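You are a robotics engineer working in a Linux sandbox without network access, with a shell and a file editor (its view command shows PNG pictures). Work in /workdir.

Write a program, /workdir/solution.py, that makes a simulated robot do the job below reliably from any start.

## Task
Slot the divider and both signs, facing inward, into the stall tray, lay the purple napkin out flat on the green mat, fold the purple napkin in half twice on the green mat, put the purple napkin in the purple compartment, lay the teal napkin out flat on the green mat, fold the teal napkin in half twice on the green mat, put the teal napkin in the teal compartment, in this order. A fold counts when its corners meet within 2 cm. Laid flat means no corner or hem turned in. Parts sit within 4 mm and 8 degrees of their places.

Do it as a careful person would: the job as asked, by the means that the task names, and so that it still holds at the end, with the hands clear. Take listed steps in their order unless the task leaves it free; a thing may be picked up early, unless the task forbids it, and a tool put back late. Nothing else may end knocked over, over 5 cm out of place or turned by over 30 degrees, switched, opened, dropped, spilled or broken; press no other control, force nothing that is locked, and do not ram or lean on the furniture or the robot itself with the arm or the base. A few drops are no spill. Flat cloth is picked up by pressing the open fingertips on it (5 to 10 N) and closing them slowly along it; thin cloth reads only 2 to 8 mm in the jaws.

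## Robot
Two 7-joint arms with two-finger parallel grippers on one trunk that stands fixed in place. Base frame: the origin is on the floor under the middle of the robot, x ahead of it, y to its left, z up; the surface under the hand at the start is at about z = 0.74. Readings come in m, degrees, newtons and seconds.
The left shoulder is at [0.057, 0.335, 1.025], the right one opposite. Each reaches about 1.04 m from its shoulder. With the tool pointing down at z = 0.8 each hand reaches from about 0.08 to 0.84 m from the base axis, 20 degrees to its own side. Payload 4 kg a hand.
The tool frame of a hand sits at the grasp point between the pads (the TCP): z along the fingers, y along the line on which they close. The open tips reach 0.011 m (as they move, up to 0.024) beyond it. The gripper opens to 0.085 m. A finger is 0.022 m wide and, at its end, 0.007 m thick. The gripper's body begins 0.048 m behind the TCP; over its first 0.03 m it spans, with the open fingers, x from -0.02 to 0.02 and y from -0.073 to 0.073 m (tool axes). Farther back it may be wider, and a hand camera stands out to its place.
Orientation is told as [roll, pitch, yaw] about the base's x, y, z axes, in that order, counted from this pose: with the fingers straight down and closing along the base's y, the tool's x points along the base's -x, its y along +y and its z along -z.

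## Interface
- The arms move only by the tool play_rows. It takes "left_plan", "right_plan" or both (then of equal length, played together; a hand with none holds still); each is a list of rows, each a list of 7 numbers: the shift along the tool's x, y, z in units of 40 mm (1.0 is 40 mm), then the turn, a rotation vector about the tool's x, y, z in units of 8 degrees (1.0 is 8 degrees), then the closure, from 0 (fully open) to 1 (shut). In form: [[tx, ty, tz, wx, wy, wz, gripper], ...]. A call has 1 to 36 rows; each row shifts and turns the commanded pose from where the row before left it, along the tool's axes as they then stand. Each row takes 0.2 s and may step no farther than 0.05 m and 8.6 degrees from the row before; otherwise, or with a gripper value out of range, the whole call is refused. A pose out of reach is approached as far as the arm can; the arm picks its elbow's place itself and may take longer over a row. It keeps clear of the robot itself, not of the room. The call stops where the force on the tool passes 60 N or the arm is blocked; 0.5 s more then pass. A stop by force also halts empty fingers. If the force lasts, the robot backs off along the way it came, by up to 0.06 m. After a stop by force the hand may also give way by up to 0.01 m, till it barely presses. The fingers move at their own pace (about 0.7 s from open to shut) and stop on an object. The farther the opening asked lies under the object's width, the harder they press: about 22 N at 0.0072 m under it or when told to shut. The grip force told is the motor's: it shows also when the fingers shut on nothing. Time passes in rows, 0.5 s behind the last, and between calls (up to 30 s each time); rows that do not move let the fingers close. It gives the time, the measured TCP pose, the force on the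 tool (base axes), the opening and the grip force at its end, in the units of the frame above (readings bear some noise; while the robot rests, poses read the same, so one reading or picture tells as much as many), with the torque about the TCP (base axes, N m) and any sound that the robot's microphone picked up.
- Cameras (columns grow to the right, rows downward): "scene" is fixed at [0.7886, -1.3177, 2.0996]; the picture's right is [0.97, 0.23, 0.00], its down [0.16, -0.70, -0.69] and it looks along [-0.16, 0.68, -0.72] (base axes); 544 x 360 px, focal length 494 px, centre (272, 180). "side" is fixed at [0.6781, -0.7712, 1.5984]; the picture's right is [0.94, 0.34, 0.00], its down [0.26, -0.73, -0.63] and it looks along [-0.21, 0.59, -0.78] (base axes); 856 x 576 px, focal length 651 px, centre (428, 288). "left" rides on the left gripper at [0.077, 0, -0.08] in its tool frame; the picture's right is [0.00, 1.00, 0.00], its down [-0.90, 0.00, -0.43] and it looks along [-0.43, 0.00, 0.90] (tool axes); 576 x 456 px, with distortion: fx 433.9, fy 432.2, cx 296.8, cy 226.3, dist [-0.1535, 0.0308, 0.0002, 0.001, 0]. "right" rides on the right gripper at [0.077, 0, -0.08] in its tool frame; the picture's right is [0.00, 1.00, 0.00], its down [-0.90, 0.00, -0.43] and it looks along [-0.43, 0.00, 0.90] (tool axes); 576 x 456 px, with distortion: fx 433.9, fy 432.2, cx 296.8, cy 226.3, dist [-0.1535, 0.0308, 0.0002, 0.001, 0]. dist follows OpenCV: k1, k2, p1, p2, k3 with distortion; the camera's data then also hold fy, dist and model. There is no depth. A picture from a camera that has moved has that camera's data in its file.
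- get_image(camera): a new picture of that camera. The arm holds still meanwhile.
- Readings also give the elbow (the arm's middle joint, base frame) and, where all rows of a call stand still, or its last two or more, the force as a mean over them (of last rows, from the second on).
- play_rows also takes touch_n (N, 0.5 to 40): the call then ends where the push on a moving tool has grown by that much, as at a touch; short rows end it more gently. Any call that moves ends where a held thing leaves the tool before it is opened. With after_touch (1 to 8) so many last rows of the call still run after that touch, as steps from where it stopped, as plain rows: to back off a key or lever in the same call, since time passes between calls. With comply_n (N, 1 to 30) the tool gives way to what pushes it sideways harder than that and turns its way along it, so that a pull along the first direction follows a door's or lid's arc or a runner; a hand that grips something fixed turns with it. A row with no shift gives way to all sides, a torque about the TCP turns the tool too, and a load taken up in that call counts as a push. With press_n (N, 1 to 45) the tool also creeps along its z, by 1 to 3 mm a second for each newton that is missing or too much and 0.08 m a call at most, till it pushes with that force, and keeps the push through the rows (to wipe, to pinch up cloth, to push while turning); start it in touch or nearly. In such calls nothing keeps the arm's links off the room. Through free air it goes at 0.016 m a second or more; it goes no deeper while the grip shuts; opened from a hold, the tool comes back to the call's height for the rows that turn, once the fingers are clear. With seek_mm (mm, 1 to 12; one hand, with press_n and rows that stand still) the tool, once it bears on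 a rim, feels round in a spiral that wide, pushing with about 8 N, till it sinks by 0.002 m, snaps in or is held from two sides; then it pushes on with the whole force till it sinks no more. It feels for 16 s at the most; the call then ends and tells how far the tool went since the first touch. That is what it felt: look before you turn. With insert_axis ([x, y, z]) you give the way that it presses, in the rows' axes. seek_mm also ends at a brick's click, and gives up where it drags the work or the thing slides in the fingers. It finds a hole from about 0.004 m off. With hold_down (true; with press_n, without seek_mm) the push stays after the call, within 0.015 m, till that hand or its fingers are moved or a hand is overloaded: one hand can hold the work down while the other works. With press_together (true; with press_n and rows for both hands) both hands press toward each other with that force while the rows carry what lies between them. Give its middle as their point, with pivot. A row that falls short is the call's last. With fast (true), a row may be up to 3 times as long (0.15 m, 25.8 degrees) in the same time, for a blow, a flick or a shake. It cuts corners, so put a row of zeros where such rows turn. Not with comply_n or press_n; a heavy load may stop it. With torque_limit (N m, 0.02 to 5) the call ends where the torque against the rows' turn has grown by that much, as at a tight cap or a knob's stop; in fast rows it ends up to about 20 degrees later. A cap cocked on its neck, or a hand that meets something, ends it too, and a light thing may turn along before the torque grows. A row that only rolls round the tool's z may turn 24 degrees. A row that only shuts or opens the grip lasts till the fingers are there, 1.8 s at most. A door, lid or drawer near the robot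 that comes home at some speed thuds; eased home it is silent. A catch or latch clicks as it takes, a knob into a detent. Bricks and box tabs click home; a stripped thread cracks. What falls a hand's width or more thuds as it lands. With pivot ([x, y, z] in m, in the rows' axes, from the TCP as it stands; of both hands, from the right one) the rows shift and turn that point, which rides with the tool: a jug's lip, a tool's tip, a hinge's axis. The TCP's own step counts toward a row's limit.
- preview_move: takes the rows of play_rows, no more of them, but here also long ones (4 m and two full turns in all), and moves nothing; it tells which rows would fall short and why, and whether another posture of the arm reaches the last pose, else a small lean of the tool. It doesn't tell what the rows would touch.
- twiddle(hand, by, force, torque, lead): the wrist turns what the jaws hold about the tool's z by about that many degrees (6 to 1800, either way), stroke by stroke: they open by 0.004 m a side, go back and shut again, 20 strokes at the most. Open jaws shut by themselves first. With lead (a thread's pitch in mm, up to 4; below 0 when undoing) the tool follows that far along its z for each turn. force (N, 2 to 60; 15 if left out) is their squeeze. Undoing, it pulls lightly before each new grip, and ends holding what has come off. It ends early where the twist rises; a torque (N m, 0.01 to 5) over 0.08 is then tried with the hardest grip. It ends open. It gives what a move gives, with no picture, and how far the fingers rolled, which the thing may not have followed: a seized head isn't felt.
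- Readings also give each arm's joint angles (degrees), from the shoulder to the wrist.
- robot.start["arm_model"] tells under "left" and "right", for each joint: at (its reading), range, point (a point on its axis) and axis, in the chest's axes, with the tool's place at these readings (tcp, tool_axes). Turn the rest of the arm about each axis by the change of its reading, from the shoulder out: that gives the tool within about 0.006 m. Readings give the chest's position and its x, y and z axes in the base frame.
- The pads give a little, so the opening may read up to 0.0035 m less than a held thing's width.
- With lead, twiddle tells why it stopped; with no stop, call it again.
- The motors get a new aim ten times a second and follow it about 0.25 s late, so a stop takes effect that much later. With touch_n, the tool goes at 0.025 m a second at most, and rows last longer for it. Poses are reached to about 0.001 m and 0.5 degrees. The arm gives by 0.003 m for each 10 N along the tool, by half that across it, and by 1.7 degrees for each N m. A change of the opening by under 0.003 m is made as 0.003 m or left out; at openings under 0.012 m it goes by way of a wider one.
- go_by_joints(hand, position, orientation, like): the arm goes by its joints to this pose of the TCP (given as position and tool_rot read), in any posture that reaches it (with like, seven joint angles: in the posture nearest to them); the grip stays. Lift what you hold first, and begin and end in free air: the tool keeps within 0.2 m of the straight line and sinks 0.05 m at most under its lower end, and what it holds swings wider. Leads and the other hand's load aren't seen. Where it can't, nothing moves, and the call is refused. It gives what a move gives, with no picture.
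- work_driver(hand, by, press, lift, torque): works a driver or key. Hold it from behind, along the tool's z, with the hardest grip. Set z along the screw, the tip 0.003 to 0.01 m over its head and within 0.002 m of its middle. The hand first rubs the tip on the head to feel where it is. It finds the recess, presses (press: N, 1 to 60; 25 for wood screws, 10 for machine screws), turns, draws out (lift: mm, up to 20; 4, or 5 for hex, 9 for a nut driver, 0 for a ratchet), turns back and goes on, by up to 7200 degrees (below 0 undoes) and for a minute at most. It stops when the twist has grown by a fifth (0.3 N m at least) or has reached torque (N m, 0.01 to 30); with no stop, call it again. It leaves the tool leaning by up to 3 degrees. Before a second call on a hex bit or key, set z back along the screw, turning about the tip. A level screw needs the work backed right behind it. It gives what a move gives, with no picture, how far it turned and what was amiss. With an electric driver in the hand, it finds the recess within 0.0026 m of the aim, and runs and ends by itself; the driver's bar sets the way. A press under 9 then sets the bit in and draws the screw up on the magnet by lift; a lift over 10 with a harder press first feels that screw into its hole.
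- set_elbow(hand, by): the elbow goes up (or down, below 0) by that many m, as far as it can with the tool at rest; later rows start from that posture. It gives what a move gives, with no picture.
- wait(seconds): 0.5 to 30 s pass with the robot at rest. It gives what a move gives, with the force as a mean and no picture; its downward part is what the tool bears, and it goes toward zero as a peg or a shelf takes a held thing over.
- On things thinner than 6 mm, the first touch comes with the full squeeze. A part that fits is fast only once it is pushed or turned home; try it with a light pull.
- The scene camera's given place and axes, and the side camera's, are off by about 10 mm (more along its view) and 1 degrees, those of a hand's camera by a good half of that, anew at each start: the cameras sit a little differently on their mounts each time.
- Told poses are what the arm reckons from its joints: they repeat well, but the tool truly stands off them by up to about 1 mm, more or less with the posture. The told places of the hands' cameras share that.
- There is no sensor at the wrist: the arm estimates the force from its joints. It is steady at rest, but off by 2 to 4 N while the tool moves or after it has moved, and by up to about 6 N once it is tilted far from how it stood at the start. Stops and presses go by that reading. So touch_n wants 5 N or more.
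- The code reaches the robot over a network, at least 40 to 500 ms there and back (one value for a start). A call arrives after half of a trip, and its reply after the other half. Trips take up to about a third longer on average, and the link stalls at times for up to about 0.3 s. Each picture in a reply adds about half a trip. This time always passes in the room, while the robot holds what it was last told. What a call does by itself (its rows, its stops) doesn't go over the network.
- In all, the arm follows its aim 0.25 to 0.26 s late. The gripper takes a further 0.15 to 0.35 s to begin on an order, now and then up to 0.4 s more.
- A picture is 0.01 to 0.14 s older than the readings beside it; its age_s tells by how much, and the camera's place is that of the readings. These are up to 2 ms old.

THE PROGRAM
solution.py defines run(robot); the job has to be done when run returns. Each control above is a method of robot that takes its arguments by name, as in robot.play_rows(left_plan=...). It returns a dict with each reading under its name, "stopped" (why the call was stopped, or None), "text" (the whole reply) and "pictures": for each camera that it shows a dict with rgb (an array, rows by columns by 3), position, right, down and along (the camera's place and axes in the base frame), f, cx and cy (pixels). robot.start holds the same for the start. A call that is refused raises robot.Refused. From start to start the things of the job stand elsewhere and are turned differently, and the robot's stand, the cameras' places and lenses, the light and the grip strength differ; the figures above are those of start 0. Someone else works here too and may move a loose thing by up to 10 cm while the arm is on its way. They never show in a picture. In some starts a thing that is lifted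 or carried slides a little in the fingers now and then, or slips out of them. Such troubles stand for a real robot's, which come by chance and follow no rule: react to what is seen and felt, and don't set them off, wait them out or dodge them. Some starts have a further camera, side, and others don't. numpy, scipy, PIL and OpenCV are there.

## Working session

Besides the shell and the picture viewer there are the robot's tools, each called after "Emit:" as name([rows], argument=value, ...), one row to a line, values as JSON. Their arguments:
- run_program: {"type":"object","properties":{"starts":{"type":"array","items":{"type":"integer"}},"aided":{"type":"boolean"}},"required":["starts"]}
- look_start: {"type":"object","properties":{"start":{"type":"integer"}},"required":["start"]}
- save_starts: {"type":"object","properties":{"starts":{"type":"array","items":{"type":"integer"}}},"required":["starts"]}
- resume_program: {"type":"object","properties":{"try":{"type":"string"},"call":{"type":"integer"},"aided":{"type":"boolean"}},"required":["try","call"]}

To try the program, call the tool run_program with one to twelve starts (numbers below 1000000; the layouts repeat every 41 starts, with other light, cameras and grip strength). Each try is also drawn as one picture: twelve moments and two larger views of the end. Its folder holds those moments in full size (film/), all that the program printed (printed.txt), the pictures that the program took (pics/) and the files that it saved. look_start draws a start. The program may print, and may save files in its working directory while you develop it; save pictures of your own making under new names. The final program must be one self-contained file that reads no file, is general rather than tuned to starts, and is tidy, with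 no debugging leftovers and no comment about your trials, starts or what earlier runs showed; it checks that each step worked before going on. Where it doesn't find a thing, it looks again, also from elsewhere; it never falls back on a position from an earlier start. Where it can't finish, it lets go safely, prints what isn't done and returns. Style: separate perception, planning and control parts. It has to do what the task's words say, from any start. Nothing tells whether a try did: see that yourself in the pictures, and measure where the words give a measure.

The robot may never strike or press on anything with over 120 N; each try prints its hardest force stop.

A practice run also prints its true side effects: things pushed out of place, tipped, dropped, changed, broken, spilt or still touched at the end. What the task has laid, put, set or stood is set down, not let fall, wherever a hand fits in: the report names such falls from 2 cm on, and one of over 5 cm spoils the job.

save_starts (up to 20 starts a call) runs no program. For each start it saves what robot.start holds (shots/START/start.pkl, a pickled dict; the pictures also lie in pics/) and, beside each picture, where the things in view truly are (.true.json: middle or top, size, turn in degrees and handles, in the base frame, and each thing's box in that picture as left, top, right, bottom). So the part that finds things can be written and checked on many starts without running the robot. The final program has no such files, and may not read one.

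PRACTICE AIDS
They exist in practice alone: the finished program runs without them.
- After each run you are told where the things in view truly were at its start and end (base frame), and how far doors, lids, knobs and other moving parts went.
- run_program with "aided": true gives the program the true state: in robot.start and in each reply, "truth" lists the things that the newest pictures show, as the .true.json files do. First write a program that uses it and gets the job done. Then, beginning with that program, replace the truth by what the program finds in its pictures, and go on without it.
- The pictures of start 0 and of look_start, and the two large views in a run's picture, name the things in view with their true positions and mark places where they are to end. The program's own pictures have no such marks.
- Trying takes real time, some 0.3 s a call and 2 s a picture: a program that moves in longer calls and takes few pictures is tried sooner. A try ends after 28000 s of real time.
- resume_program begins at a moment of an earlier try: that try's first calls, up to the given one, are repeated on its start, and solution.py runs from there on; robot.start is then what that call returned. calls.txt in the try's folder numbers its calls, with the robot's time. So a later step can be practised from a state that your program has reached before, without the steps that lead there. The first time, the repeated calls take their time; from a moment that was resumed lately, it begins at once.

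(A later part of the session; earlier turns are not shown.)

```bash
cd /workdir; python cl.py 064 | sed 's/ w[0-9.]*,[0-9.]* F1/ F1/' | cut -c1-300; grep "SHORT\|REACH\|PRINT\|BAD" runs/064*/log.txt | cut -c6-260; grep -c reset runs/064*/log.txt | cut -c15- | tr '\n' ' '; grep -h "reset.*False" runs/064*/log.txt; echo; grep -v reset runs/064_start122/log.txt | cut -c1-220
```

```text
 s114p F1 3 | w2.0 G9[10] | w2.0 G8[8]
 s114t F1 6 | w2.0 G8[9] | w2.0 G12[10]
 s115p F1 1 | w2.1 G11[7] | w2.1 G13[8]
 s115t F1 1 | w2.5 G15[12] | w2.1 G26[26](-5,-9,6)(-4,-6,5)(-1,6,5)(11,10,6) >60 G18[12]
 s116p F1 1 | w2.1 G11[12] | w2.1 G19[15] >60 G7[10]
 s116t F1 5 | w2.3 G14[9] | w2.1 G7[9]
 s117p F1 2 | w2.0 G9[9] | w2.0 G12[10]
 s117t F1 3 | w2.0 G7[8] | w2.0 G10[10]
 s118p F1 4 | w2.4 G20[21] >60 G15[14] >60 G12[13] | w2.0 G16[17] !stop 215 stopped in row 4 (right hand): the held thing left  >60 G14[10]
 s118t F1 2 | w2.0 G12[13] | w1.6 w2.0 G17[17] >60 G13[1]
 s119p F1 1 | w2.6 G11[7] | w1.9 G13[16] >60 G11[3]
 s119t F1 1 | w1.9 G19[21] >60 G10[13] | w1.9 G21[25](-7,-7,8)(4,0,8)(3,10,9)(-1,-3,9) >60 !stop 294 stopped in row 1 (right hand): the held thing left  G8[10]
 s120p F1 1 | w1.9 G24[25](0,-1,2)(-8,-7,0)(-3,0,1)(11,8,1) >60 G12[7] | w1.5 w1.9 G15[17] >60 G14[6]
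 s120t F1 1 | w1.9 G12[11] | w1.5 w1.9 G8[7]
 s121p F1 4 | w2.2 G20[20] !stop 185 stopped in row 11 (right hand): the held thing left >60 G8[9] | w1.9 G15[20] >60 G13[12]
 s121t F1 1 | w1.9 G17[19] >60 G13[12] | w1.9 G16[18] !stop 298 stopped in row 3 (right hand): the held thing left  >60 G14[9]
 s123p F1 5 | w2.0 G11[9] | w1.5 w1.5 w2.0 G25[24](4,8,6)(-10,-12,5)(-1,1,5)(6,3,6) >60 G13[5]
 s123t F1 2 | w2.0 G14[6] | w1.5 w1.5 w2.0 G21[24](-10,-4,6)(7,-6,5)(-4,4,5)(8,6,6) >60 G20[12]
 s124p F1 1 | w2.3 G6[3] | w2.0 G15[13]
 s124t F1 2 | w2.0 G12[9] | w2.0 G12[11]
 s125p F1 2 | w2.0 G9[6] | G10[9] w2.0 G10[11]
 s125t F1 2 | w2.5 G13[14] | w2.0 G13[16] >60 G12[8]
064_start118/log.txt:[ 70]    find_block 032_sc [-29.  91.   3.] BAD
064_start119/log.txt:[221]    find_napkin 134_sc [-18.  48.   0.] BAD
064_start119/log.txt:[371]    find_napkin 208_sc [-10.  52.   2.] BAD
064_start120/log.txt:[503]    find_napkin 218_sc None BAD
064_start121/log.txt:[218]    find_napkin 132_sc [ 66.  32. -40.] BAD
064_start122/log.txt:[115] PRINT Trying again: the divider has slipped out of the fingers.
064_start122/log.txt:[125]    fit_tray 070_ri None BAD
064_start122/log.txt:[127]    fit_tray 072_ri None BAD
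064_start122/log.txt:[128]    fit_tray 074_ri None BAD
064_start122/log.txt:[132]    fit_tray 079_ri None BAD
064_start122/log.txt:[133]    fit_tray 081_ri None BAD
064_start122/log.txt:[135]    fit_tray 084_ri None BAD
064_start122/log.txt:[137]    fit_tray 086_ri None BAD
064_start122/log.txt:[138]    fit_tray 088_ri None BAD
064_start122/log.txt:[146]    fit_tray 092_ri None BAD
064_start122/log.txt:[147]    fit_tray 094_ri None BAD
064_start122/log.txt:[148]    fit_tray 096_ri None BAD
064_start122/log.txt:[156]    fit_tray 100_ri None BAD
064_start122/log.txt:[157]    fit_tray 102_ri None BAD
064_start122/log.txt:[159]    fit_tray 104_ri None BAD
064_start122/log.txt:[167]    fit_tray 108_ri None BAD
064_start122/log.txt:[168]    fit_tray 110_ri None BAD
064_start122/log.txt:[170]    fit_tray 112_ri None BAD
064_start122/log.txt:[177]    fit_tray 116_ri None BAD
064_start122/log.txt:[179]    fit_tray 118_ri None BAD
064_start122/log.txt:[180]    fit_tray 120_ri None BAD
064_start122/log.txt:[188]    fit_tray 124_ri None BAD
064_start122/log.txt:[189]    fit_tray 126_ri None BAD
064_start122/log.txt:[191]    fit_tray 128_ri None BAD
064_start122/log.txt:[195]    find_tray 130_ri None BAD
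064_start122/log.txt:[203]    find_tray 133_le [ 90. 605.   0.] BAD
064_start122/log.txt:[212]    find_tray 136_ri None BAD
064_start122/log.txt:[222]    find_tray 139_le None BAD
064_start122/log.txt:[225]    find_tray 141_le [ 90. 715.   0.] BAD
064_start122/log.txt:[234]    find_tray 144_ri None BAD
064_start122/log.txt:[244]    find_tray 147_le None BAD
064_start122/log.txt:[244] PRINT Stopped: the tray is not to be found. Not done: slot the divider into the tray; slot the first sign into the t
114/log.txt:3 115/log.txt:3 116/log.txt:3 117/log.txt:3 118/log.txt:3 119/log.txt:3 120/log.txt:3 121/log.txt:3 122/log.txt:5 123/log.txt:3 124/log.txt:3 125/log.txt:3 
[ 36] cal (array([ 1. , -3. ,  0.1]), array([-0.1,  0.4,  0.1]), array([-0.5, -0.2, -0. ]))
[ 58] cal (array([ 3.2, -4.5, -7.7]), array([-0.3, -0.1, -0.6]), array([-0.4, -0.1,  0. ]))
[ 72]    fit_tray 035_ri [-0.4 -0.3  0.1] 
[ 75]    fit_block 038_ri [-0.1 -0.1 -0. ] 
[ 95]    fit_tray 048_ri [-0.3 -0.2  0.1] 
[ 98]    fit_block 050_ri [-0.2  0.3  0. ] 
[113]    stop 61 stopped in row 9 (right hand): the held thing left the tool; the comma
[115] PRINT Trying again: the divider has slipped out of the fingers.
[125]    fit_tray 070_ri None BAD
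[127]    fit_tray 072_ri None BAD
[128]    fit_tray 074_ri None BAD
[132]    fit_tray 079_ri None BAD
[133]    fit_tray 081_ri None BAD
[135]    fit_tray 084_ri None BAD
[137]    fit_tray 086_ri None BAD
[138]    fit_tray 088_ri None BAD
[146]    fit_tray 092_ri None BAD
[147]    fit_tray 094_ri None BAD
[148]    fit_tray 096_ri None BAD
[156]    fit_tray 100_ri None BAD
[157]    fit_tray 102_ri None BAD
[159]    fit_tray 104_ri None BAD
[167]    fit_tray 108_ri None BAD
[168]    fit_tray 110_ri None BAD
[170]    fit_tray 112_ri None BAD
[177]    fit_tray 116_ri None BAD
[179]    fit_tray 118_ri None BAD
[180]    fit_tray 120_ri None BAD
[188]    fit_tray 124_ri None BAD
[189]    fit_tray 126_ri None BAD
[191]    fit_tray 128_ri None BAD
[195]    find_tray 130_ri None BAD
[203]    find_tray 133_le [ 90. 605.   0.] BAD
[212]    find_tray 136_ri None BAD
[222]    find_tray 139_le None BAD
[225]    find_tray 141_le [ 90. 715.   0.] BAD
[234]    find_tray 144_ri None BAD
[244]    find_tray 147_le None BAD
[244] PRINT Stopped: the tray is not to be found. Not done: slot the divider into the tray; slot the first sign into the t
[248] END real 249
```

View /workdir/runs/064_start122/film.png

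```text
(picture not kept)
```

```bash
cd /workdir && cat dv.py && cat t_tr.py && grep -n "def fit_tray" -A75 src/b_see.py
```

```text
import sys,time,os,pickle,glob
exec(open('/workdir/src/a_head.py').read()+open('/workdir/src/b_see.py').read()+open('/workdir/src/c_plan.py').read())
from mont import mont
np.set_printoptions(suppress=True,linewidth=200,precision=1)
def L(f,raw=False):
    d,t,o,mo,cast,tag=pickle.load(open(f.replace('.png','.pkl'),'rb'))
    p=Picture(d,np.zeros(6) if mo is None or raw else mo,np.zeros(3) if cast is None else cast,o[{'le':'left','ri':'right'}[os.path.basename(f)[4:6]]+'_position'] if 'fy' in d else None); p.truth=t or []; p.o=o; p.tag=tag; p.f=f
    return p
def G(pat): return sorted(glob.glob('/workdir/runs/'+pat+'.pkl'))
def TT(p,name): return [t for t in p.truth if t['name']==name]
def TP(p,name):
    t=TT(p,name)
    if not t: return None
    t=t[0]
    if 'napkin' in name:
        k=np.array(t['own_corners'])[:,:2]; d=k[3]-k[0]+k[2]-k[1]; return Place(*k.mean(0),np.degrees(np.arctan2(d[1],d[0])))
    return Place(*t.get('centre',t.get('top'))[:2],(t['yaw']+180)%180-90)
def perr(p,t): return None if p is None else np.array([(p.x-t.x)*1000,(p.y-t.y)*1000,p.yaw-t.yaw])
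def draw(p,sets=(),z=1,gain=1):
    im=cv2.resize(np.clip(p.rgb[...,::-1]*gain,0,255).astype(np.uint8),None,fx=z,fy=z,interpolation=cv2.INTER_CUBIC)
    for pts,c in sets:
        for u in pts: cv2.circle(im,tuple(int(round(v)) for v in (u+0.5)*z-0.5),1,c,-1)
    return im
_cal={}
def LC(f):
    """with a fresh calibration"""
    p=L(f); r=os.path.dirname(f); h=os.path.basename(f)[4:6]
    if h in('le','ri'):
        if (r,h) not in _cal:
            ps=[L(g,1) for g in sorted(glob.glob(r+f'/*{h}_calib*.pkl'))[:4]]; _cal[r,h]=calibrate(ps[:3],ps[3],TP(ps[1],'green mat'),0.0853)[0]
        p.set_mount(_cal[r,h])
    return p
def TB(p):
    if TT(p,'sign block'): return TP(p,'sign block')
    sg=[t for t in TT(p,'stall sign') if abs(t['foot_top_z'][0]-0.746)<0.002 and t['tilt']<5]
    t=max(sg,key=lambda t:t['centre'][1]); return Place(*t['centre'][:2],t['yaw']+90).shifted(0.022,-0.048)
from dv import *
from multiprocessing import Pool
def one(f):
    p=L(f); T=TP(p,'stall tray'); o={}
    if T:
        v=TopView(p,T.shifted(FELT_X['teal']),(0.12,0.12),0.005,TRAY_FLOOR); g,b,br=v.tints()
        if v.seen.mean()>0.3: o['felt']=[np.median(x[v.seen]) for x in(g,b,br)]
        if 'locate_tray' in f:
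            dv=TT(p,'plywood divider'); dv=bool(dv) and np.linalg.norm(np.array(dv[0]['centre'][:2])-T.at()[:2])<0.03
            fit=fit_tray(p,T,dv)
            if fit: o['share']=share_seen(p,felt_marks(p,fit,dv),fit,0.004)
    N=TT(p,'teal napkin') and TT(p,'teal napkin')[0]['lies_open']>0.9 and TP(p,'teal napkin')
    if N:
        v=TopView(p,N,(0.2,0.2),0.005); g,b,br=v.tints()
        if v.seen.mean()>0.3: o['nap']=[np.median(x[v.seen]) for x in(g,b,br)]
    return f,o
fs=G('051*/*_sc_leads')+G('045*/*_sc_leads')+G('051*/*_si_set_up')+G('045*/*_si_set_up')+[f for f in G('051*/*locate_tray')+G('045*/*locate_tray')+G('051*/*look_at_napkin') if 'start75' not in f]
R=Pool(12).map(one,fs)
np.set_printoptions(precision=2)
for k in('felt','nap'):
  for cam in(('sc','si'),('le','ri')):
    A=np.array([o[k] for f,o in R if k in o and os.path.basename(f)[4:6] in cam]); print(k,cam,len(A)); print(np.percentile(A,(0,5,50,95,100),axis=0).T)
S=sorted((o['share'],f[14:]) for f,o in R if 'share' in o); print(len(S),S[:6],S[len(S)//2])
p=L(G('051_start75/030*')[0]); r=find_tray(p,Place(0.53,0.24),(0.7,0.7)); f=fit_tray(p,r,False); print(r,f,f and share_seen(p,felt_marks(p,f,False),f,0.004))
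339:def fit_tray(picture, guess, divided):
340-    marks_at = partial(felt_marks, picture, divided=divided)
341-    tray, support = fit_place(picture, marks_at, guess, (0.009, 0.004, 0.002), 0.35)
342-    return tray if support >= 12 and share_seen(picture, marks_at(tray), tray, 0.004) > 0.75 else None
343-
344-
345-def brown_mask(view):
346-    green, blue, _ = view.tints()
347-    return (green < -0.08) & (blue < -0.02) & (blue - green > -0.03)
348-
349-
350-def find_block(picture, around, span):
351-    view = TopView(picture, around, span, 0.003, BLOCK_TOP)
352-    bright = view.tints()[2]
353-    dark = bright < np.percentile(bright[view.seen], 70) - 0.25
354-    block, score = view.best_match([(brown_mask(view) & dark, 0.0, BLOCK_SIZE)], np.arange(-45, 46, 3), rim=0.015)
355-    return block if score > 0.5 else None
356-
357-
358-def block_marks(picture, block):
359-    """The block's outline against the table: its foot on the sides that face the camera, else its top."""
360-    marks = Marks.outline(BLOCK_SIZE, BLOCK_TOP, LESS_GREEN * 2.5, margin=0.004, spacing=0.003)
361-    facing = np.sum((block.to_own(picture.place) - marks.points) * marks.outward, axis=1) > 0
362-    marks.points[facing, 2] = TABLE
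363-    return marks
364-
365-
366-def fit_block(picture, guess):
367-    block, support = fit_place(picture, partial(block_marks, picture), guess, (0.007, 0.004, 0.002))
368-    return block if support >= 15 else None
369-
370-
371-# ---- The divider and the signs -------------------------------------------------------
372-
373-FLOWER_HEIGHT = 0.045
374-
375-
376-def sign_offset(picture, place, foot):
377-    """How far along and above this foot point a sign stands, by the flower on its -x face; None if none shows."""
378-    y, z = np.meshgrid(np.arange(-0.03, 0.03, 0.0005), np.arange(-0.025, 0.035, 0.0005))
379-    face = np.stack([np.full_like(y, -0.001), y, z + FLOWER_HEIGHT], axis=-1) + foot
380-    log, seen = picture.read(picture.project(place.to_base(face)))
381-    flower = seen & (cv2.GaussianBlur(log @ MORE_PURPLE, (0, 0), 1.5) > 0.2)
382-    if not 400 < flower.sum() < 2000:
383-        return None
384-    return np.array([y[flower].mean(), z[flower].mean()])
385-
386-
387-def divider_rise(picture, tray):
388-    """How high the divider's ends stand over their places, by how much purple felt it hides from the teal side."""
389-    x, top, rises = DIVIDER.seat[0] - DIVIDER.size[0] / 2, DIVIDER.seat[2] + DIVIDER.size[2], []
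390-    for side in (-1, 1):
391-        marks = Marks.line([x, side * 0.02, top], [x, side * 0.065, top], Z, -MORE_PURPLE, 0.003)
392-        edge = sight(picture, marks, tray.to_base, 0.05, 0.3)
393-        if len(edge.scale) < 5:
394-            return None
395-        rises.append(-np.median(edge.misfit(tray.to_base) / edge.scale))
396-    beside = TopView(picture, tray.shifted(x + 0.025), (0.01, 0.1), 0.002, TRAY_FLOOR)
397-    return np.array(rises) if np.median(beside.tints()[0]) > DYED_TINT["teal"] else None
398-
399-
400-def end_offset(picture, part, place, side):
401-    """How far along y from this place a part stands on the mat, by where its end on that side shows."""
402-    eye = place.to_own(picture.place)
403-    corner = max(part.outline + part.middle + TABLE * Z, key=lambda c: side * (c - eye)[1] / (eye - c)[2])
404-    marks = Marks.line(corner - 0.0003 * X, corner + 0.0003 * X, side * Y, -GREENER, 0.0002)
405-    edge = sight(picture, marks, place.to_base, 0.015, 0.12, smear=1)
406-    return -side * float(np.median(edge.misfit(place.to_base) / edge.scale)) if len(edge.scale) else 0.0
407-
408-
409-def is_seated(picture, part, tray):
410-    offset = divider_rise(picture, tray) if part is DIVIDER else sign_offset(picture, tray, part.seat)
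411-    return offset is not None and np.abs(offset).max() < 0.006
412-
413-
414-# ---- A part that has fallen ----------------------------------------------------------
```

```bash
cd /workdir && wc -l src/*.py && ls runs/064_start122 | head -80 && grep -n "fit_tray\|tray is not" src/*.py
```

```text
   148 src/a_head.py
   672 src/b_see.py
   503 src/c_plan.py
   196 src/d_control.py
   564 src/e_job.py
   110 src/z_dev.py
  2193 total
001_sc_set_up.pkl
001_sc_set_up.png
005_le_try_look.pkl
005_le_try_look.png
007_le_try_look.pkl
007_le_try_look.png
009_le_calibrate.pkl
009_le_calibrate.png
011_le_calibrate.pkl
011_le_calibrate.png
013_le_calibrate.pkl
013_le_calibrate.png
015_le_calibrate.pkl
015_le_calibrate.png
018_ri_try_look.pkl
018_ri_try_look.png
020_ri_calibrate.pkl
020_ri_calibrate.png
022_ri_calibrate.pkl
022_ri_calibrate.png
024_ri_calibrate.pkl
024_ri_calibrate.png
026_ri_calibrate.pkl
026_ri_calibrate.png
029_sc_set_up.pkl
029_sc_set_up.png
030_si_set_up.pkl
030_si_set_up.png
031_sc_leads.pkl
031_sc_leads.png
033_ri_try_look.pkl
033_ri_try_look.png
035_ri_try_look.pkl
035_ri_try_look.png
036_sc_leads.pkl
036_sc_leads.png
038_ri_try_look.pkl
038_ri_try_look.png
040_ri_try_look.pkl
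040_ri_try_look.png
042_ri_try_look.pkl
042_ri_try_look.png
044_ri_try_look.pkl
044_ri_try_look.png
046_ri_try_look.pkl
046_ri_try_look.png
048_ri_try_look.pkl
048_ri_try_look.png
050_ri_try_look.pkl
050_ri_try_look.png
052_ri_take.pkl
052_ri_take.png
070_ri_try_look.pkl
070_ri_try_look.png
072_ri_try_look.pkl
072_ri_try_look.png
074_ri_try_look.pkl
074_ri_try_look.png
075_sc_leads.pkl
075_sc_leads.png
077_ri_try_look.pkl
077_ri_try_look.png
079_ri_try_look.pkl
079_ri_try_look.png
081_ri_try_look.pkl
081_ri_try_look.png
082_si_leads.pkl
082_si_leads.png
084_ri_try_look.pkl
084_ri_try_look.png
086_ri_try_look.pkl
086_ri_try_look.png
088_ri_try_look.pkl
088_ri_try_look.png
090_ri_try_look.pkl
090_ri_try_look.png
092_ri_try_look.pkl
092_ri_try_look.png
094_ri_try_look.pkl
094_ri_try_look.png
src/b_see.py:339:def fit_tray(picture, guess, divided):
src/e_job.py:118:        fit = partial(fit_tray, divided=DIVIDER in self.seated)
src/z_dev.py:61:    watch('fit_tray','stall tray',3,0); watch('fit_block','block',3,0); watch('fit_napkin',None,6,0)
```

```bash
cd /workdir && cat src/e_job.py
```

```text
# ======================================================================================
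# The job
# ======================================================================================

WORK_AREA = Place(0.5, 0.05)
WORK_SPAN = (1.0, 1.7)
ATTEMPTS = 16


class Bench:
    """The robot at the table, with what it last saw of the things on it."""

    def __init__(self, robot):
        self.arms = Arms(robot)
        self.cameras = Cameras(robot, self.arms)
        self.mat, self.tray, self.block = WORK_AREA, None, None
        self.seated = []

    def set_up(self):
        self.mat = find_mat(self.cameras.picture("scene"), WORK_AREA, WORK_SPAN) or WORK_AREA
        for hand in sorted(HANDS, key=lambda h: -SIDE[h] * self.arms.pose(h).point[1]):
            self.arms.reset_posture(hand, rest_pose(hand, self.mat))
        for hand in HANDS:
            self._calibrate(hand)
        self.rest(*HANDS)
        for name in self.cameras.fixed:
            self.cameras.casts[name] = colour_cast(self.cameras.picture(name), self.mat)

    def _calibrate(self, hand):
        for _ in range(2):
            self.mat, _ = self.locate("mat", hand, self.mat, find_mat, lambda _, rough: rough, 180.0, 0.48)
            middle, pictures = self.mat.at(0.0, 0.04 * SIDE[hand], 1.0), []
            poses = [Pose(middle, yaw, UPRIGHT, FULL_OPENING) for yaw in (270.0, 180.0, 90.0)]
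            for pose in poses + [Pose(self.mat.at(0.0, -0.06, 0.86), 90.0, UPRIGHT, FULL_OPENING)]:
                self.arms.go(hand, pose, pose)
                pictures.append(self.cameras.picture(hand))
            found = calibrate(pictures[:-1], pictures[-1], self.mat, self.arms.width(hand))
            if found:
                self.cameras.mounts[hand], self.mat = found
                self.cameras.casts[hand] = colour_cast(pictures[1], self.mat)
                return
        raise Trouble(f"the {hand} camera's pictures of the mat do not agree")

    def rest(self, *hands):
        for hand in hands:
            pose = rest_pose(hand, self.mat).opened(0.0 if self.arms.holds(hand) else FULL_OPENING)
            if np.linalg.norm(self.arms.pose(hand).point - pose.point) > 0.05:
                with suppress(FellShort):
                    self.arms.travel({hand: pose})
                if not self.arms.has_elbow_up(hand, pose):
                    self.arms.reset_posture(hand, pose)

    def free_hands(self):
        """Set down whatever is held, and take shut fingers up and away before they open."""
        self.cameras.loads.clear()
        for hand in HANDS:
            if self.arms.holds(hand):
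                self.arms.set_down(hand)
            elif self.arms.openings[hand] == 0.0:
                self.arms.go(hand, self.arms.pose(hand).backed(0.04))

    def regroup(self):
        """After a mishap: empty the hands and take both arms back to rest in their usual posture."""
        self.free_hands()
        for hand in HANDS:
            with suppress(FellShort):
                self.arms.go(hand, self.arms.pose(hand).raised_to(0.93))
        for hand in HANDS:
            self.arms.reset_posture(hand, rest_pose(hand, self.mat))

    def look(self, hand, target, yaw, distance):
        """A picture from above the target, with the other hand out of the way."""
        pose = view_pose(hand, target, distance, yaw, 0.0 if self.arms.holds(hand) else FULL_OPENING)
        if pose is None:
            raise FellShort(f"the {hand} hand does not reach far enough to look")
        self.rest(*(other for other in HANDS if other != hand))
        try:
            self.arms.travel({hand: pose})
        except FellShort:
            self.rest(hand)
            self.arms.travel({hand: pose})
        return self.cameras.picture(hand)

    def try_look(self, hand, target, yaw, distance):
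        """As `look`, but None if the hand does not get there."""
        try:
            return self.look(hand, target, yaw, distance)
        except FellShort:
            return None

    def locate(self, name, hand, guess, find, fit, yaw, distance, aside=0.0):
        """A thing's exact place and a picture of it. Follows it if it has been moved, and searches if it is lost."""
        for lead in self._leads(guess, find):
            for attempt in range(3):
                picture = self.try_look(hand, lead.at(aside), lead.yaw + yaw, distance + 0.02 * attempt)
                rough = picture and find(picture, lead, (0.7, 0.7))
                if not rough:
                    break
                place = rough.distance(lead) < 0.03 and fit(picture, rough)
                if place:
                    return place, picture
                lead = rough
        raise Trouble(f"the {name} is not to be found")

    def _leads(self, guess, find):
        """Rough places: the last known one, then what the fixed cameras show, then what the hands see from high up."""
        if guess:
            yield guess
        for name in self.cameras.fixed:
            yield from filter(None, [find(self.cameras.picture(name), WORK_AREA, WORK_SPAN)])
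        for spot in search_spots(guess or self.mat):
            hand = "left" if spot.y > 0.1 else "right"
            picture = self.try_look(hand, spot.at(), 180.0, 0.5)
            yield from filter(None, [picture and find(picture, spot, (0.9, 0.9))])

    def locate_tray(self, hand):
        fit = partial(fit_tray, divided=DIVIDER in self.seated)
        self.tray, picture = self.locate("tray", hand, self.tray, find_tray, fit, PART_YAW[hand], 0.34, aside=0.08)
        return picture

    def locate_block(self, hand):
        self.block, _ = self.locate("block of parts", hand, self.block, find_block, fit_block, PART_YAW[hand], 0.33)


class Fitter:
    """Takes the divider and the signs from the block to their seats in the tray."""

    def __init__(self, bench):
        self.bench, self.arms, self.cameras = bench, bench.arms, bench.cameras

    def fit(self, part):
        bench = self.bench
        if bench.block is None:
            bench.locate_tray("right")
            bench.locate_block("right")
        salvage = Salvage(bench, part)
        for attempt in range(ATTEMPTS):
            try:
                fallen = attempt and salvage.find()
                self._insert(salvage.fetch(fallen) if fallen else self._take(part), in_doubt=attempt > 0)
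            except Trouble as mishap:
                print(f"Trying again: {mishap}.")
                bench.regroup()
            if self._seated(part):
                return
        raise Trouble(f"the {part.name} does not come to sit in its slot")

    def _insert(self, grip, in_doubt):
        """With `in_doubt`, the part may not sit in the fingers as the grip says."""
        play = 0.002
        for attempt in range(4):
            if attempt or (in_doubt and grip.part is DIVIDER):
                grip, play = self._true_up(grip), 0.004
            self.cameras.loads[grip.hand] = grip.in_tool(grip.part.corners)
            if self._slot_divider(grip, play) if grip.part is DIVIDER else self._slot_sign(grip):
                self.cameras.loads.clear()
                return self.arms.let_go(grip.hand, 0.017)
            self.arms.shift([grip.hand], 0.04 * Z, step=0.01)
            self._check_held(grip)
            self.bench.locate_tray(grip.hand)
        raise Trouble(f"the {grip.part.name} does not go into its slot")

    def _true_up(self, grip):
        """Stand the part on the mat, which sets it straight, grip it afresh and see how far along it the hold is."""
        arms, hand, place, foot = self.arms, grip.hand, sorting_place(self.bench.mat), TABLE * Z
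        self._carry(grip, place, foot + 0.035 * Z)
        arms.go(hand, grip.pose(place, foot - 0.004 * Z), step=0.004, touch_n=8)
        self._check_held(grip)
        self.cameras.loads.clear()
        grip = sighted_grip(grip)
        arms.stay([hand], opening=0.014)
        arms.go(hand, *[grip.pose(place, foot, opening=0.014)] * 2, step=0.006)
        arms.shut(hand)
        self._check_held(grip)
        offset = end_offset(self.cameras.picture(hand), grip.part, place, -SIDE[hand])
        return replace(grip, aside=grip.aside - offset)

    def _take(self, part):
        bench, arms = self.bench, self.arms
        for _ in range(4):
            hand = choose_grip(part, bench.block, bench.tray).hand
            bench.locate_tray(hand)
            bench.locate_block(hand)
            grip = choose_grip(part, bench.block, bench.tray)
            if grip.hand != hand:
                continue
            pose = grip.pose(bench.block, part.stand, opening=PART_OPENING)
            arms.travel({hand: pose.moved(0.05 * Z)})
            picture = self.cameras.picture(hand)
            if not still_there(picture, block_marks(picture, bench.block), bench.block):
                continue
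            arms.go(hand, pose.moved(0.028 * Z))
            if not arms.go(hand, pose, step=0.005, touch_n=10):
                arms.go(hand, pose)
                arms.shut(hand)
                if arms.holds(hand) and arms.width(hand) < part.size[0] + 0.003:
                    arms.shift([hand], 0.02 * Z, step=0.007)
                    if part is DIVIDER:
                        self._carry(grip, bench.block, way_round_signs(grip, bench.block, bench.tray))
                    return grip
                arms.stay([hand], opening=PART_OPENING)
            arms.shift([hand], 0.05 * Z, step=0.015)
        raise Trouble(f"the {part.name} cannot be gripped")

    def _carry(self, grip, place, foot, tilt=0.0):
        pose = grip.pose(place, foot, tilt)
        self.arms.travel({grip.hand: pose}, height=grip.pose(place, (0.0, 0.0, CARRY_HEIGHT)).point[2])
        self.arms.go(grip.hand, pose)
        self._check_held(grip)

    def _hover(self, grip, foot, tilt=0.0):
        """Bring the part's foot to this point over the tray; tells whether the tray is still there."""
        tray = self.bench.tray
        self._carry(grip, tray, foot, tilt)
        picture = self.cameras.picture(grip.hand)
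        return still_there(picture, felt_marks(picture, tray, DIVIDER in self.bench.seated), tray)

    def _check_held(self, grip):
        if not self.arms.holds(grip.hand):
            raise Trouble(f"the {grip.part.name} has slipped out of the fingers")

    def _lower(self, grip, foot, tilt=0.0, force=8):
        """Go down by feel; gives how far short of that foot point the part has stopped."""
        pose = grip.pose(self.bench.tray, foot, tilt)
        self._check_held(grip)
        self.arms.go(grip.hand, pose, step=0.004, touch_n=force)
        self._check_held(grip)
        return self.arms.pose(grip.hand).point[2] - pose.point[2]

    def _slot_divider(self, grip, play):
        """Tilted, one lower corner goes into its channel, `play` short of the wall, and up to it; then the other."""
        x, tilt, tray = DIVIDER.seat[0], 3.5, self.bench.tray
        if not self._hover(grip, (x, -play, TRAY_RIM + 0.025), tilt):
            return False
        short = self._lower(grip, (x, -play, TRAY_RIM - 0.002), tilt)
        if short > 0.001:
            grip = replace(grip, slid=short + 0.003)
        self.arms.go(grip.hand, *(grip.pose(tray, (x, y, TRAY_RIM - 0.002), tilt) for y in (-play, play)), step=0.004)
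        if self._lower(grip, (x, play, TRAY_RIM - 0.011), tilt, force=10) > 0.003:
            return False
        self.arms.go(grip.hand, grip.pose(tray, (x, play - 0.001, TRAY_RIM - 0.012)), step=0.004)
        return self._lower(grip, (x, play - 0.0015, TRAY_FLOOR - 0.01), force=12) < 0.017

    def _slot_sign(self, grip):
        """A touch on the rail tells how deep the sign hangs in the fingers. If it misses its slot, it feels for it."""
        (x, y, z), beside = grip.part.seat, grip.part.seat[0] - 0.008
        if not self._hover(grip, (beside, y, TRAY_RIM + 0.022)):
            return False
        grip = replace(grip, slid=self._lower(grip, (beside, y, TRAY_RIM - 0.01)) - 0.01)
        across = [grip.pose(self.bench.tray, (at, y, TRAY_RIM + 0.005)) for at in (beside, x, x)]
        self.arms.go(grip.hand, *across, step=0.004)
        if self._lower(grip, (x, y, z - 0.006)) < 0.014:
            return True
        before = self.arms.pose(grip.hand)
        self.arms.stay([grip.hand], 2, press_n=10, seek_mm=4, insert_axis=(before.axes.T @ -Z).tolist())
        self._check_held(grip)
        return before.point[2] - self.arms.pose(grip.hand).point[2] > 0.007

    def _seated(self, part):
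        bench = self.bench
        bench.seated.append(part)
        if any(is_seated(bench.locate_tray("right"), part, bench.tray) for _ in range(2)):
            return True
        bench.seated.remove(part)
        return False


class Salvage:
    """Gets a fallen part back into the right hand. Made before the part is taken, it keeps how the table looked."""

    def __init__(self, bench, part):
        self.bench, self.arms, self.part = bench, bench.arms, part
        self.area = Place((bench.tray.x + bench.block.x) / 2, (bench.tray.y + bench.block.y) / 2)
        self.before = self._survey((bench.block, part.corners + part.stand))
        self.board, self.tried = None, 0

    def _other_parts(self):
        bench = self.bench
        return ([(bench.tray, part.corners + part.seat) for part in bench.seated]
                + [(bench.block, part.corners + part.stand) for part in PARTS[PARTS.index(self.part) + 1:]])

    def _survey(self, *hidden):
        pictures = [self.bench.try_look("right", self.area.at(), yaw, 0.48) for yaw in (50.0, 135.0, 225.0, 310.0)]
        for picture, (place, corners) in product(filter(None, pictures), hidden):
            picture.hide(place.to_base(np.maximum(corners, [-1.0, -1.0, BLOCK_TOP])), margin=2)
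        return pictures

    def find(self):
        """Where the part lies; None if it is still in its stand or does not show."""
        block, pairs = self.bench.block, zip(self.before, self._survey(*self._other_parts()))
        board = find_fallen([Change(old, new, self.area, block) for old, new in pairs if old and new], self.part)
        return None if board is None or is_in_stand(board, self.part, block) else board

    def fetch(self, board):
        """Get the part on the mat, where it can be made out exactly; there the left hand passes it to the right."""
        bench, place = self.bench, Place(*board.middle[:2])
        if not lies_ready(board, bench.mat):
            place, remedy = sorting_place(bench.mat), self._next_remedy(board)
            bench.rest(*(hand for hand in HANDS if hand != remedy.hand))
            if isinstance(remedy, Catch):
                self._catch(remedy)
                self._lay_flat(remedy, board, place)
            else:
                self._shove(remedy)
                if np.linalg.norm(remedy.end.tips - place.at()) > 0.04:
                    raise Trouble(f"the fallen {self.part.name} has first had to be shifted")
        self.board = None
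        bench.locate_tray("right")
        return self._pass_over(place)

    def _next_remedy(self, board):
        """The best one that has not been tried since the part came to lie there."""
        if self.board is None or np.linalg.norm(board.middle - self.board.middle) > 0.02:
            self.board, self.tried = board, 0
        bench = self.bench
        bodies = known_bodies(bench.tray, bench.block, self._other_parts())
        remedies = plan_remedies(self.part, board, bodies, sorting_place(bench.mat))
        if not remedies:
            raise Trouble(f"there is no room for the fingers at the fallen {self.part.name}")
        self.tried += 1
        return remedies[(self.tried - 1) % len(remedies)]

    def _catch(self, catch):
        self.arms.travel({catch.hand: catch.pose.backed(0.08)})
        self.arms.go(catch.hand, catch.pose.backed(0.045))
        if not self._close_on(catch.hand, catch.pose, catch.width):
            raise Trouble(f"the fingers have missed the fallen {self.part.name}")

    def _shove(self, shove):
        arms, hand = self.arms, shove.hand
        arms.travel({hand: shove.start.backed(0.035)})
        arms.go(hand, shove.start.backed(-0.01 * shove.pressed), step=0.004, touch_n=7)
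        if shove.pressed:
            arms.stay([hand], 5, press_n=6)
            arms.drag(hand, shove.end, 6)
        else:
            arms.go(hand, shove.end, step=0.004, touch_n=8)
        arms.shift([hand], 0.05 * Z)

    def _close_on(self, hand, pose, width):
        """Go to the pose by feel and shut the fingers, along what they touch; tells whether they hold that width."""
        arms = self.arms
        arms.go(hand, pose, step=0.004, touch_n=6)
        closing = Pinch(pose, 5, 0.004, max(width - 0.012, 0.0)).closing(arms.pose(hand))
        arms.go(hand, *closing, closing[-1].opened(0.0), press_n=5)
        if arms.holds(hand) and abs(arms.width(hand) - width) < 0.0008 + 0.14 * width:
            return True
        arms.let_go(hand, 0.014)
        return False

    def _lay_flat(self, catch, board, place):
        """Held by its faces, the part is set down aslant, so that it tips over."""
        hand, arms = catch.hand, self.arms
        lean = 35 * SIDE[hand] * Y if catch.width <= self.part.size[0] else UPRIGHT
        middle = (board.middle - catch.pose.point) @ catch.pose.axes
        arms.go(hand, arms.pose(hand).backed(0.03), step=0.007)
        arms.travel({hand: Pose.placing(middle, place.at(z=TABLE + 0.06), 180.0, lean, 0.0)}, height=0.9)
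        self._check_held(hand)
        arms.set_down(hand)

    def _pick_up(self, place):
        """Take the flat part by its edges. Gives its middle in the left tool's frame, and how to present it."""
        bench, arms, part = self.bench, self.arms, self.part
        for _ in range(3):
            seen = part_on_mat(bench.look("left", place.at(), 180.0, 0.32), part, bench.mat)
            if seen is None:
                break
            place, face_up = seen
            pose, width, yaw = edge_hold(part, place)
            arms.travel({"left": pose.backed(0.035)})
            unmoved = still_there(bench.cameras.picture("left"), flat_marks(part), place)
            if unmoved and self._close_on("left", pose, width):
                held = arms.pose("left")
                x, y, _ = (place.at() - held.point) @ held.axes
                return np.array([x, y, tip_reach(width) - part.size[0] / 2]), yaw, face_up
        raise Trouble(f"the {part.name} cannot be picked up from the mat")

    def _pass_over(self, place):
        bench, arms = self.bench, self.arms
        grip = Grip(self.part, "right", 0.0)
        left, right = hand_over(grip, *self._pick_up(place), sorting_place(bench.mat))
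        arms.shift(["left"], 0.02 * Z, step=0.007)
        arms.travel({"left": left}, height=HAND_OVER_HEIGHT)
        self._check_held("left")
        arms.travel({"right": right.backed(0.06)})
        self._check_held("left")
        arms.go("right", right, right, step=0.01)
        arms.shut("right")
        self._check_held("right")
        arms.let_go("left", 0.03)
        arms.go("left", Pose(bench.mat.at(0.0, 0.19, 1.0), 270.0, UPRIGHT, FULL_OPENING))
        arms.reset_posture("left", rest_pose("left", bench.mat))
        return grip

    def _check_held(self, hand):
        if not self.arms.holds(hand):
            raise Trouble(f"the {self.part.name} has slipped out of the fingers")


class Folder:
    """Lays one napkin out, folds it twice and puts it away."""

    def __init__(self, bench, colour):
        self.bench, self.arms, self.cameras, self.colour = bench, bench.arms, bench.cameras, colour
        self.napkin = self.packet = None

    # ---- Laying out

    def lay_out(self):
        for _ in range(6):
            picture = self._look_at_napkin()
            drag = next_drag(self.napkin, fold_place(self.bench.mat))
            if drag is None:
                if not lies_flat(picture, self.colour, self.napkin):
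                    raise Trouble(f"the {self.colour} napkin does not lie flat")
                return
            self.arms.travel({"left": drag.start.moved(0.04 * Z)})
            if self._undisturbed("left"):
                self.arms.press_on_table({"left": drag.start}, 8.5)
                self.arms.drag("left", drag.end, 8.5)
                self.arms.shift(["left"], 0.06 * Z)
                shift = drag.end.tips - drag.start.tips
                self.napkin = Place(self.napkin.x + shift[0], self.napkin.y + shift[1], self.bench.mat.yaw)
        raise Trouble(f"the {self.colour} napkin does not come to lie on the mat")

    def _find(self, picture, around, span):
        return find_napkin(picture, self.colour, self.bench.tray, around, span)

    def _look_at_napkin(self):
        self.napkin, picture = self.bench.locate(f"{self.colour} napkin", "left", self.napkin, self._find,
                                                 partial(fit_napkin, colour=self.colour), 270.0, 0.42)
        return picture

    def _undisturbed(self, hand):
        return still_there(self.cameras.picture(hand), hem_marks(self.colour), self.napkin)

    # ---- Folding

    def fold_once(self):
        pinches, goal = self._pinch_middle_line(), fold_place(self.bench.mat)
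        self._lay_down(first_fold_paths(pinches, self.napkin, goal))
        self._look_on_mat(goal)
        self._check_size((NAPKIN / 2, NAPKIN))

    def _pinch_middle_line(self):
        arms = self.arms
        for _ in range(3):
            spots = {hand: self.napkin.at(0.0, SIDE[hand] * PINCH_SPREAD) for hand in HANDS}
            yaws = {hand: self.napkin.yaw + 180 + 90 * SIDE[hand] for hand in HANDS}
            for hand in HANDS:
                arms.travel({hand: Pose(spots[hand] + [0, 0.03 * SIDE[hand], 0.19], yaws[hand], UPRIGHT, FULL_OPENING)})
                picture = self.cameras.picture(hand)
                spots[hand] = midline_point(picture, self.colour, self.napkin, SIDE[hand] * PINCH_SPREAD)
            arms.move({hand: [Pose.tips_at(spot + 0.04 * Z, yaws[hand], opening=FIRST_PINCHES[0])]
                       for hand, spot in spots.items()})
            if all(self._undisturbed(hand) for hand in HANDS):
                break
            self.lay_out()
        else:
            raise Trouble(f"the {self.colour} napkin does not stay in place")
        for opening in FIRST_PINCHES:
            pinches = {hand: Pinch(Pose.tips_at(spots[hand], yaws[hand], opening=opening), 12) for hand in HANDS}
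            if arms.pinch_up(pinches):
                return pinches
        raise Trouble(f"the {self.colour} napkin cannot be pinched up")

    def fold_twice(self):
        goal = packet_place(self.bench.mat, self.bench.tray, self.colour)
        self._lay_down({"right": second_fold_path(self._pinch_packet(middle_pinches), goal)})
        self._look_on_mat(goal)
        self._gather_corners(lambda: self._look_on_mat(self.packet.place), TABLE, neat=0.016)

    def _pinch_packet(self, plan):
        """Make the pinches that `plan` gives for the folded napkin, of which the last has to hold it."""
        for _ in range(3):
            *tucks, hold = plan(self.packet)
            self.arms.travel({"right": (*tucks, hold)[0].start.moved(0.04 * Z)})
            if packet_unmoved(self.cameras.picture("right"), self.colour, self.bench.tray, self.packet):
                for tuck in tucks:
                    self.arms.pinch({"right": tuck})
                    hop = [pose.moved(0.04 * Z) for pose in (self.arms.pose("right"), hold.start)]
                    self.arms.go("right", *hop, step=0.015)
                held = self.arms.pinch_up({"right": hold})
                if held:
                    return held["right"]
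            self._look_on_mat(self.packet.place)
        raise Trouble(f"the folded {self.colour} napkin cannot be pinched up")

    def _lay_down(self, paths):
        """Play the hands' stages together, checking the hold for as long as the cloth hangs."""
        for number, stages in enumerate(zip(*paths.values())):
            with suppress(FellShort):
                self.arms.move({hand: poses for hand, (poses, _) in zip(paths, stages)}, step=stages[0][1])
            if number < 2 and not all(map(self.arms.holds, paths)):
                raise Trouble(f"the {self.colour} napkin has slipped out of the fingers")

    def _gather_corners(self, look, floor, neat, room=np.inf):
        """Nudge the loose corners together for as long as they are seen to fan out."""
        for allowed in (neat, 0.014, 0.018):
            pinch = corner_pinch(self.packet, floor, room)
            if pinch is None or self.packet.corner_spread() < allowed:
                break
            self.arms.travel({"right": pinch.start.moved(0.05 * Z)})
            self.arms.pinch({"right": pinch})
            self.arms.leave_cloth(["right"])
            look()
        self._check_size((NAPKIN / 2, NAPKIN / 2))
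        if self.packet.corner_spread() > 0.025:
            raise Trouble(f"the {self.colour} napkin's corners do not meet")

    def _look_on_mat(self, around):
        for _ in range(3):
            picture = self.bench.look("right", around.at(), 180.0, 0.31)
            self.packet = packet_on_mat(picture, self.colour, self.bench.tray, around)
            if self.packet.whole:
                return
            around = Place(*self.packet.middle[:2], around.yaw)
        raise Trouble(f"the folded {self.colour} napkin cannot be made out")

    def _check_size(self, size):
        excess = self.packet.extent - size
        if excess.max() > 0.03 or excess.min() < -0.05:
            raise Trouble(f"the {self.colour} napkin does not lie folded in half")

    # ---- Putting away

    def put_away(self):
        self.bench.locate_tray("right")
        self._look_on_mat(self.packet.place)
        pinch = self._pinch_packet(lambda packet: [crease_pinch(packet)])
        self._lay_down({"right": stow_path(pinch, self.bench.tray, self.colour)})
        self._look_in_tray()
        self._gather_corners(self._look_in_tray, TRAY_FLOOR, neat=0.014, room=0.089)
        if rides_up_wall(self.packet):
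            raise Trouble(f"the {self.colour} napkin does not lie wholly inside its compartment")

    def _look_in_tray(self):
        picture = self.bench.look("right", self.bench.tray.at(COMPARTMENT_X[self.colour]), 180.0, 0.27)
        self.packet = packet_in_tray(picture, self.colour, self.bench.tray)


def run(robot):
    bench = Bench(robot)
    fitter = Fitter(bench)
    steps = [("find the things on the table", bench.set_up)]
    steps += [(f"slot the {part.name} into the tray", partial(fitter.fit, part)) for part in PARTS]
    for colour in COMPARTMENT_X:
        folder = Folder(bench, colour)
        steps += [(f"lay the {colour} napkin out on the mat", folder.lay_out),
                  (f"fold the {colour} napkin in half", folder.fold_once),
                  (f"fold the {colour} napkin in half again", folder.fold_twice),
                  (f"put the {colour} napkin in its compartment", folder.put_away)]
    try:
        while steps:
            steps[0][1]()
            steps.pop(0)
    except (Trouble, robot.Refused) as trouble:
        print(f"Stopped: {trouble}. Not done: {'; '.join(name for name, _ in steps)}.")
    try:
        bench.free_hands()
        bench.rest(*HANDS)
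    except (Trouble, robot.Refused) as trouble:
        print(f"The hands are not clear: {trouble}.")
```

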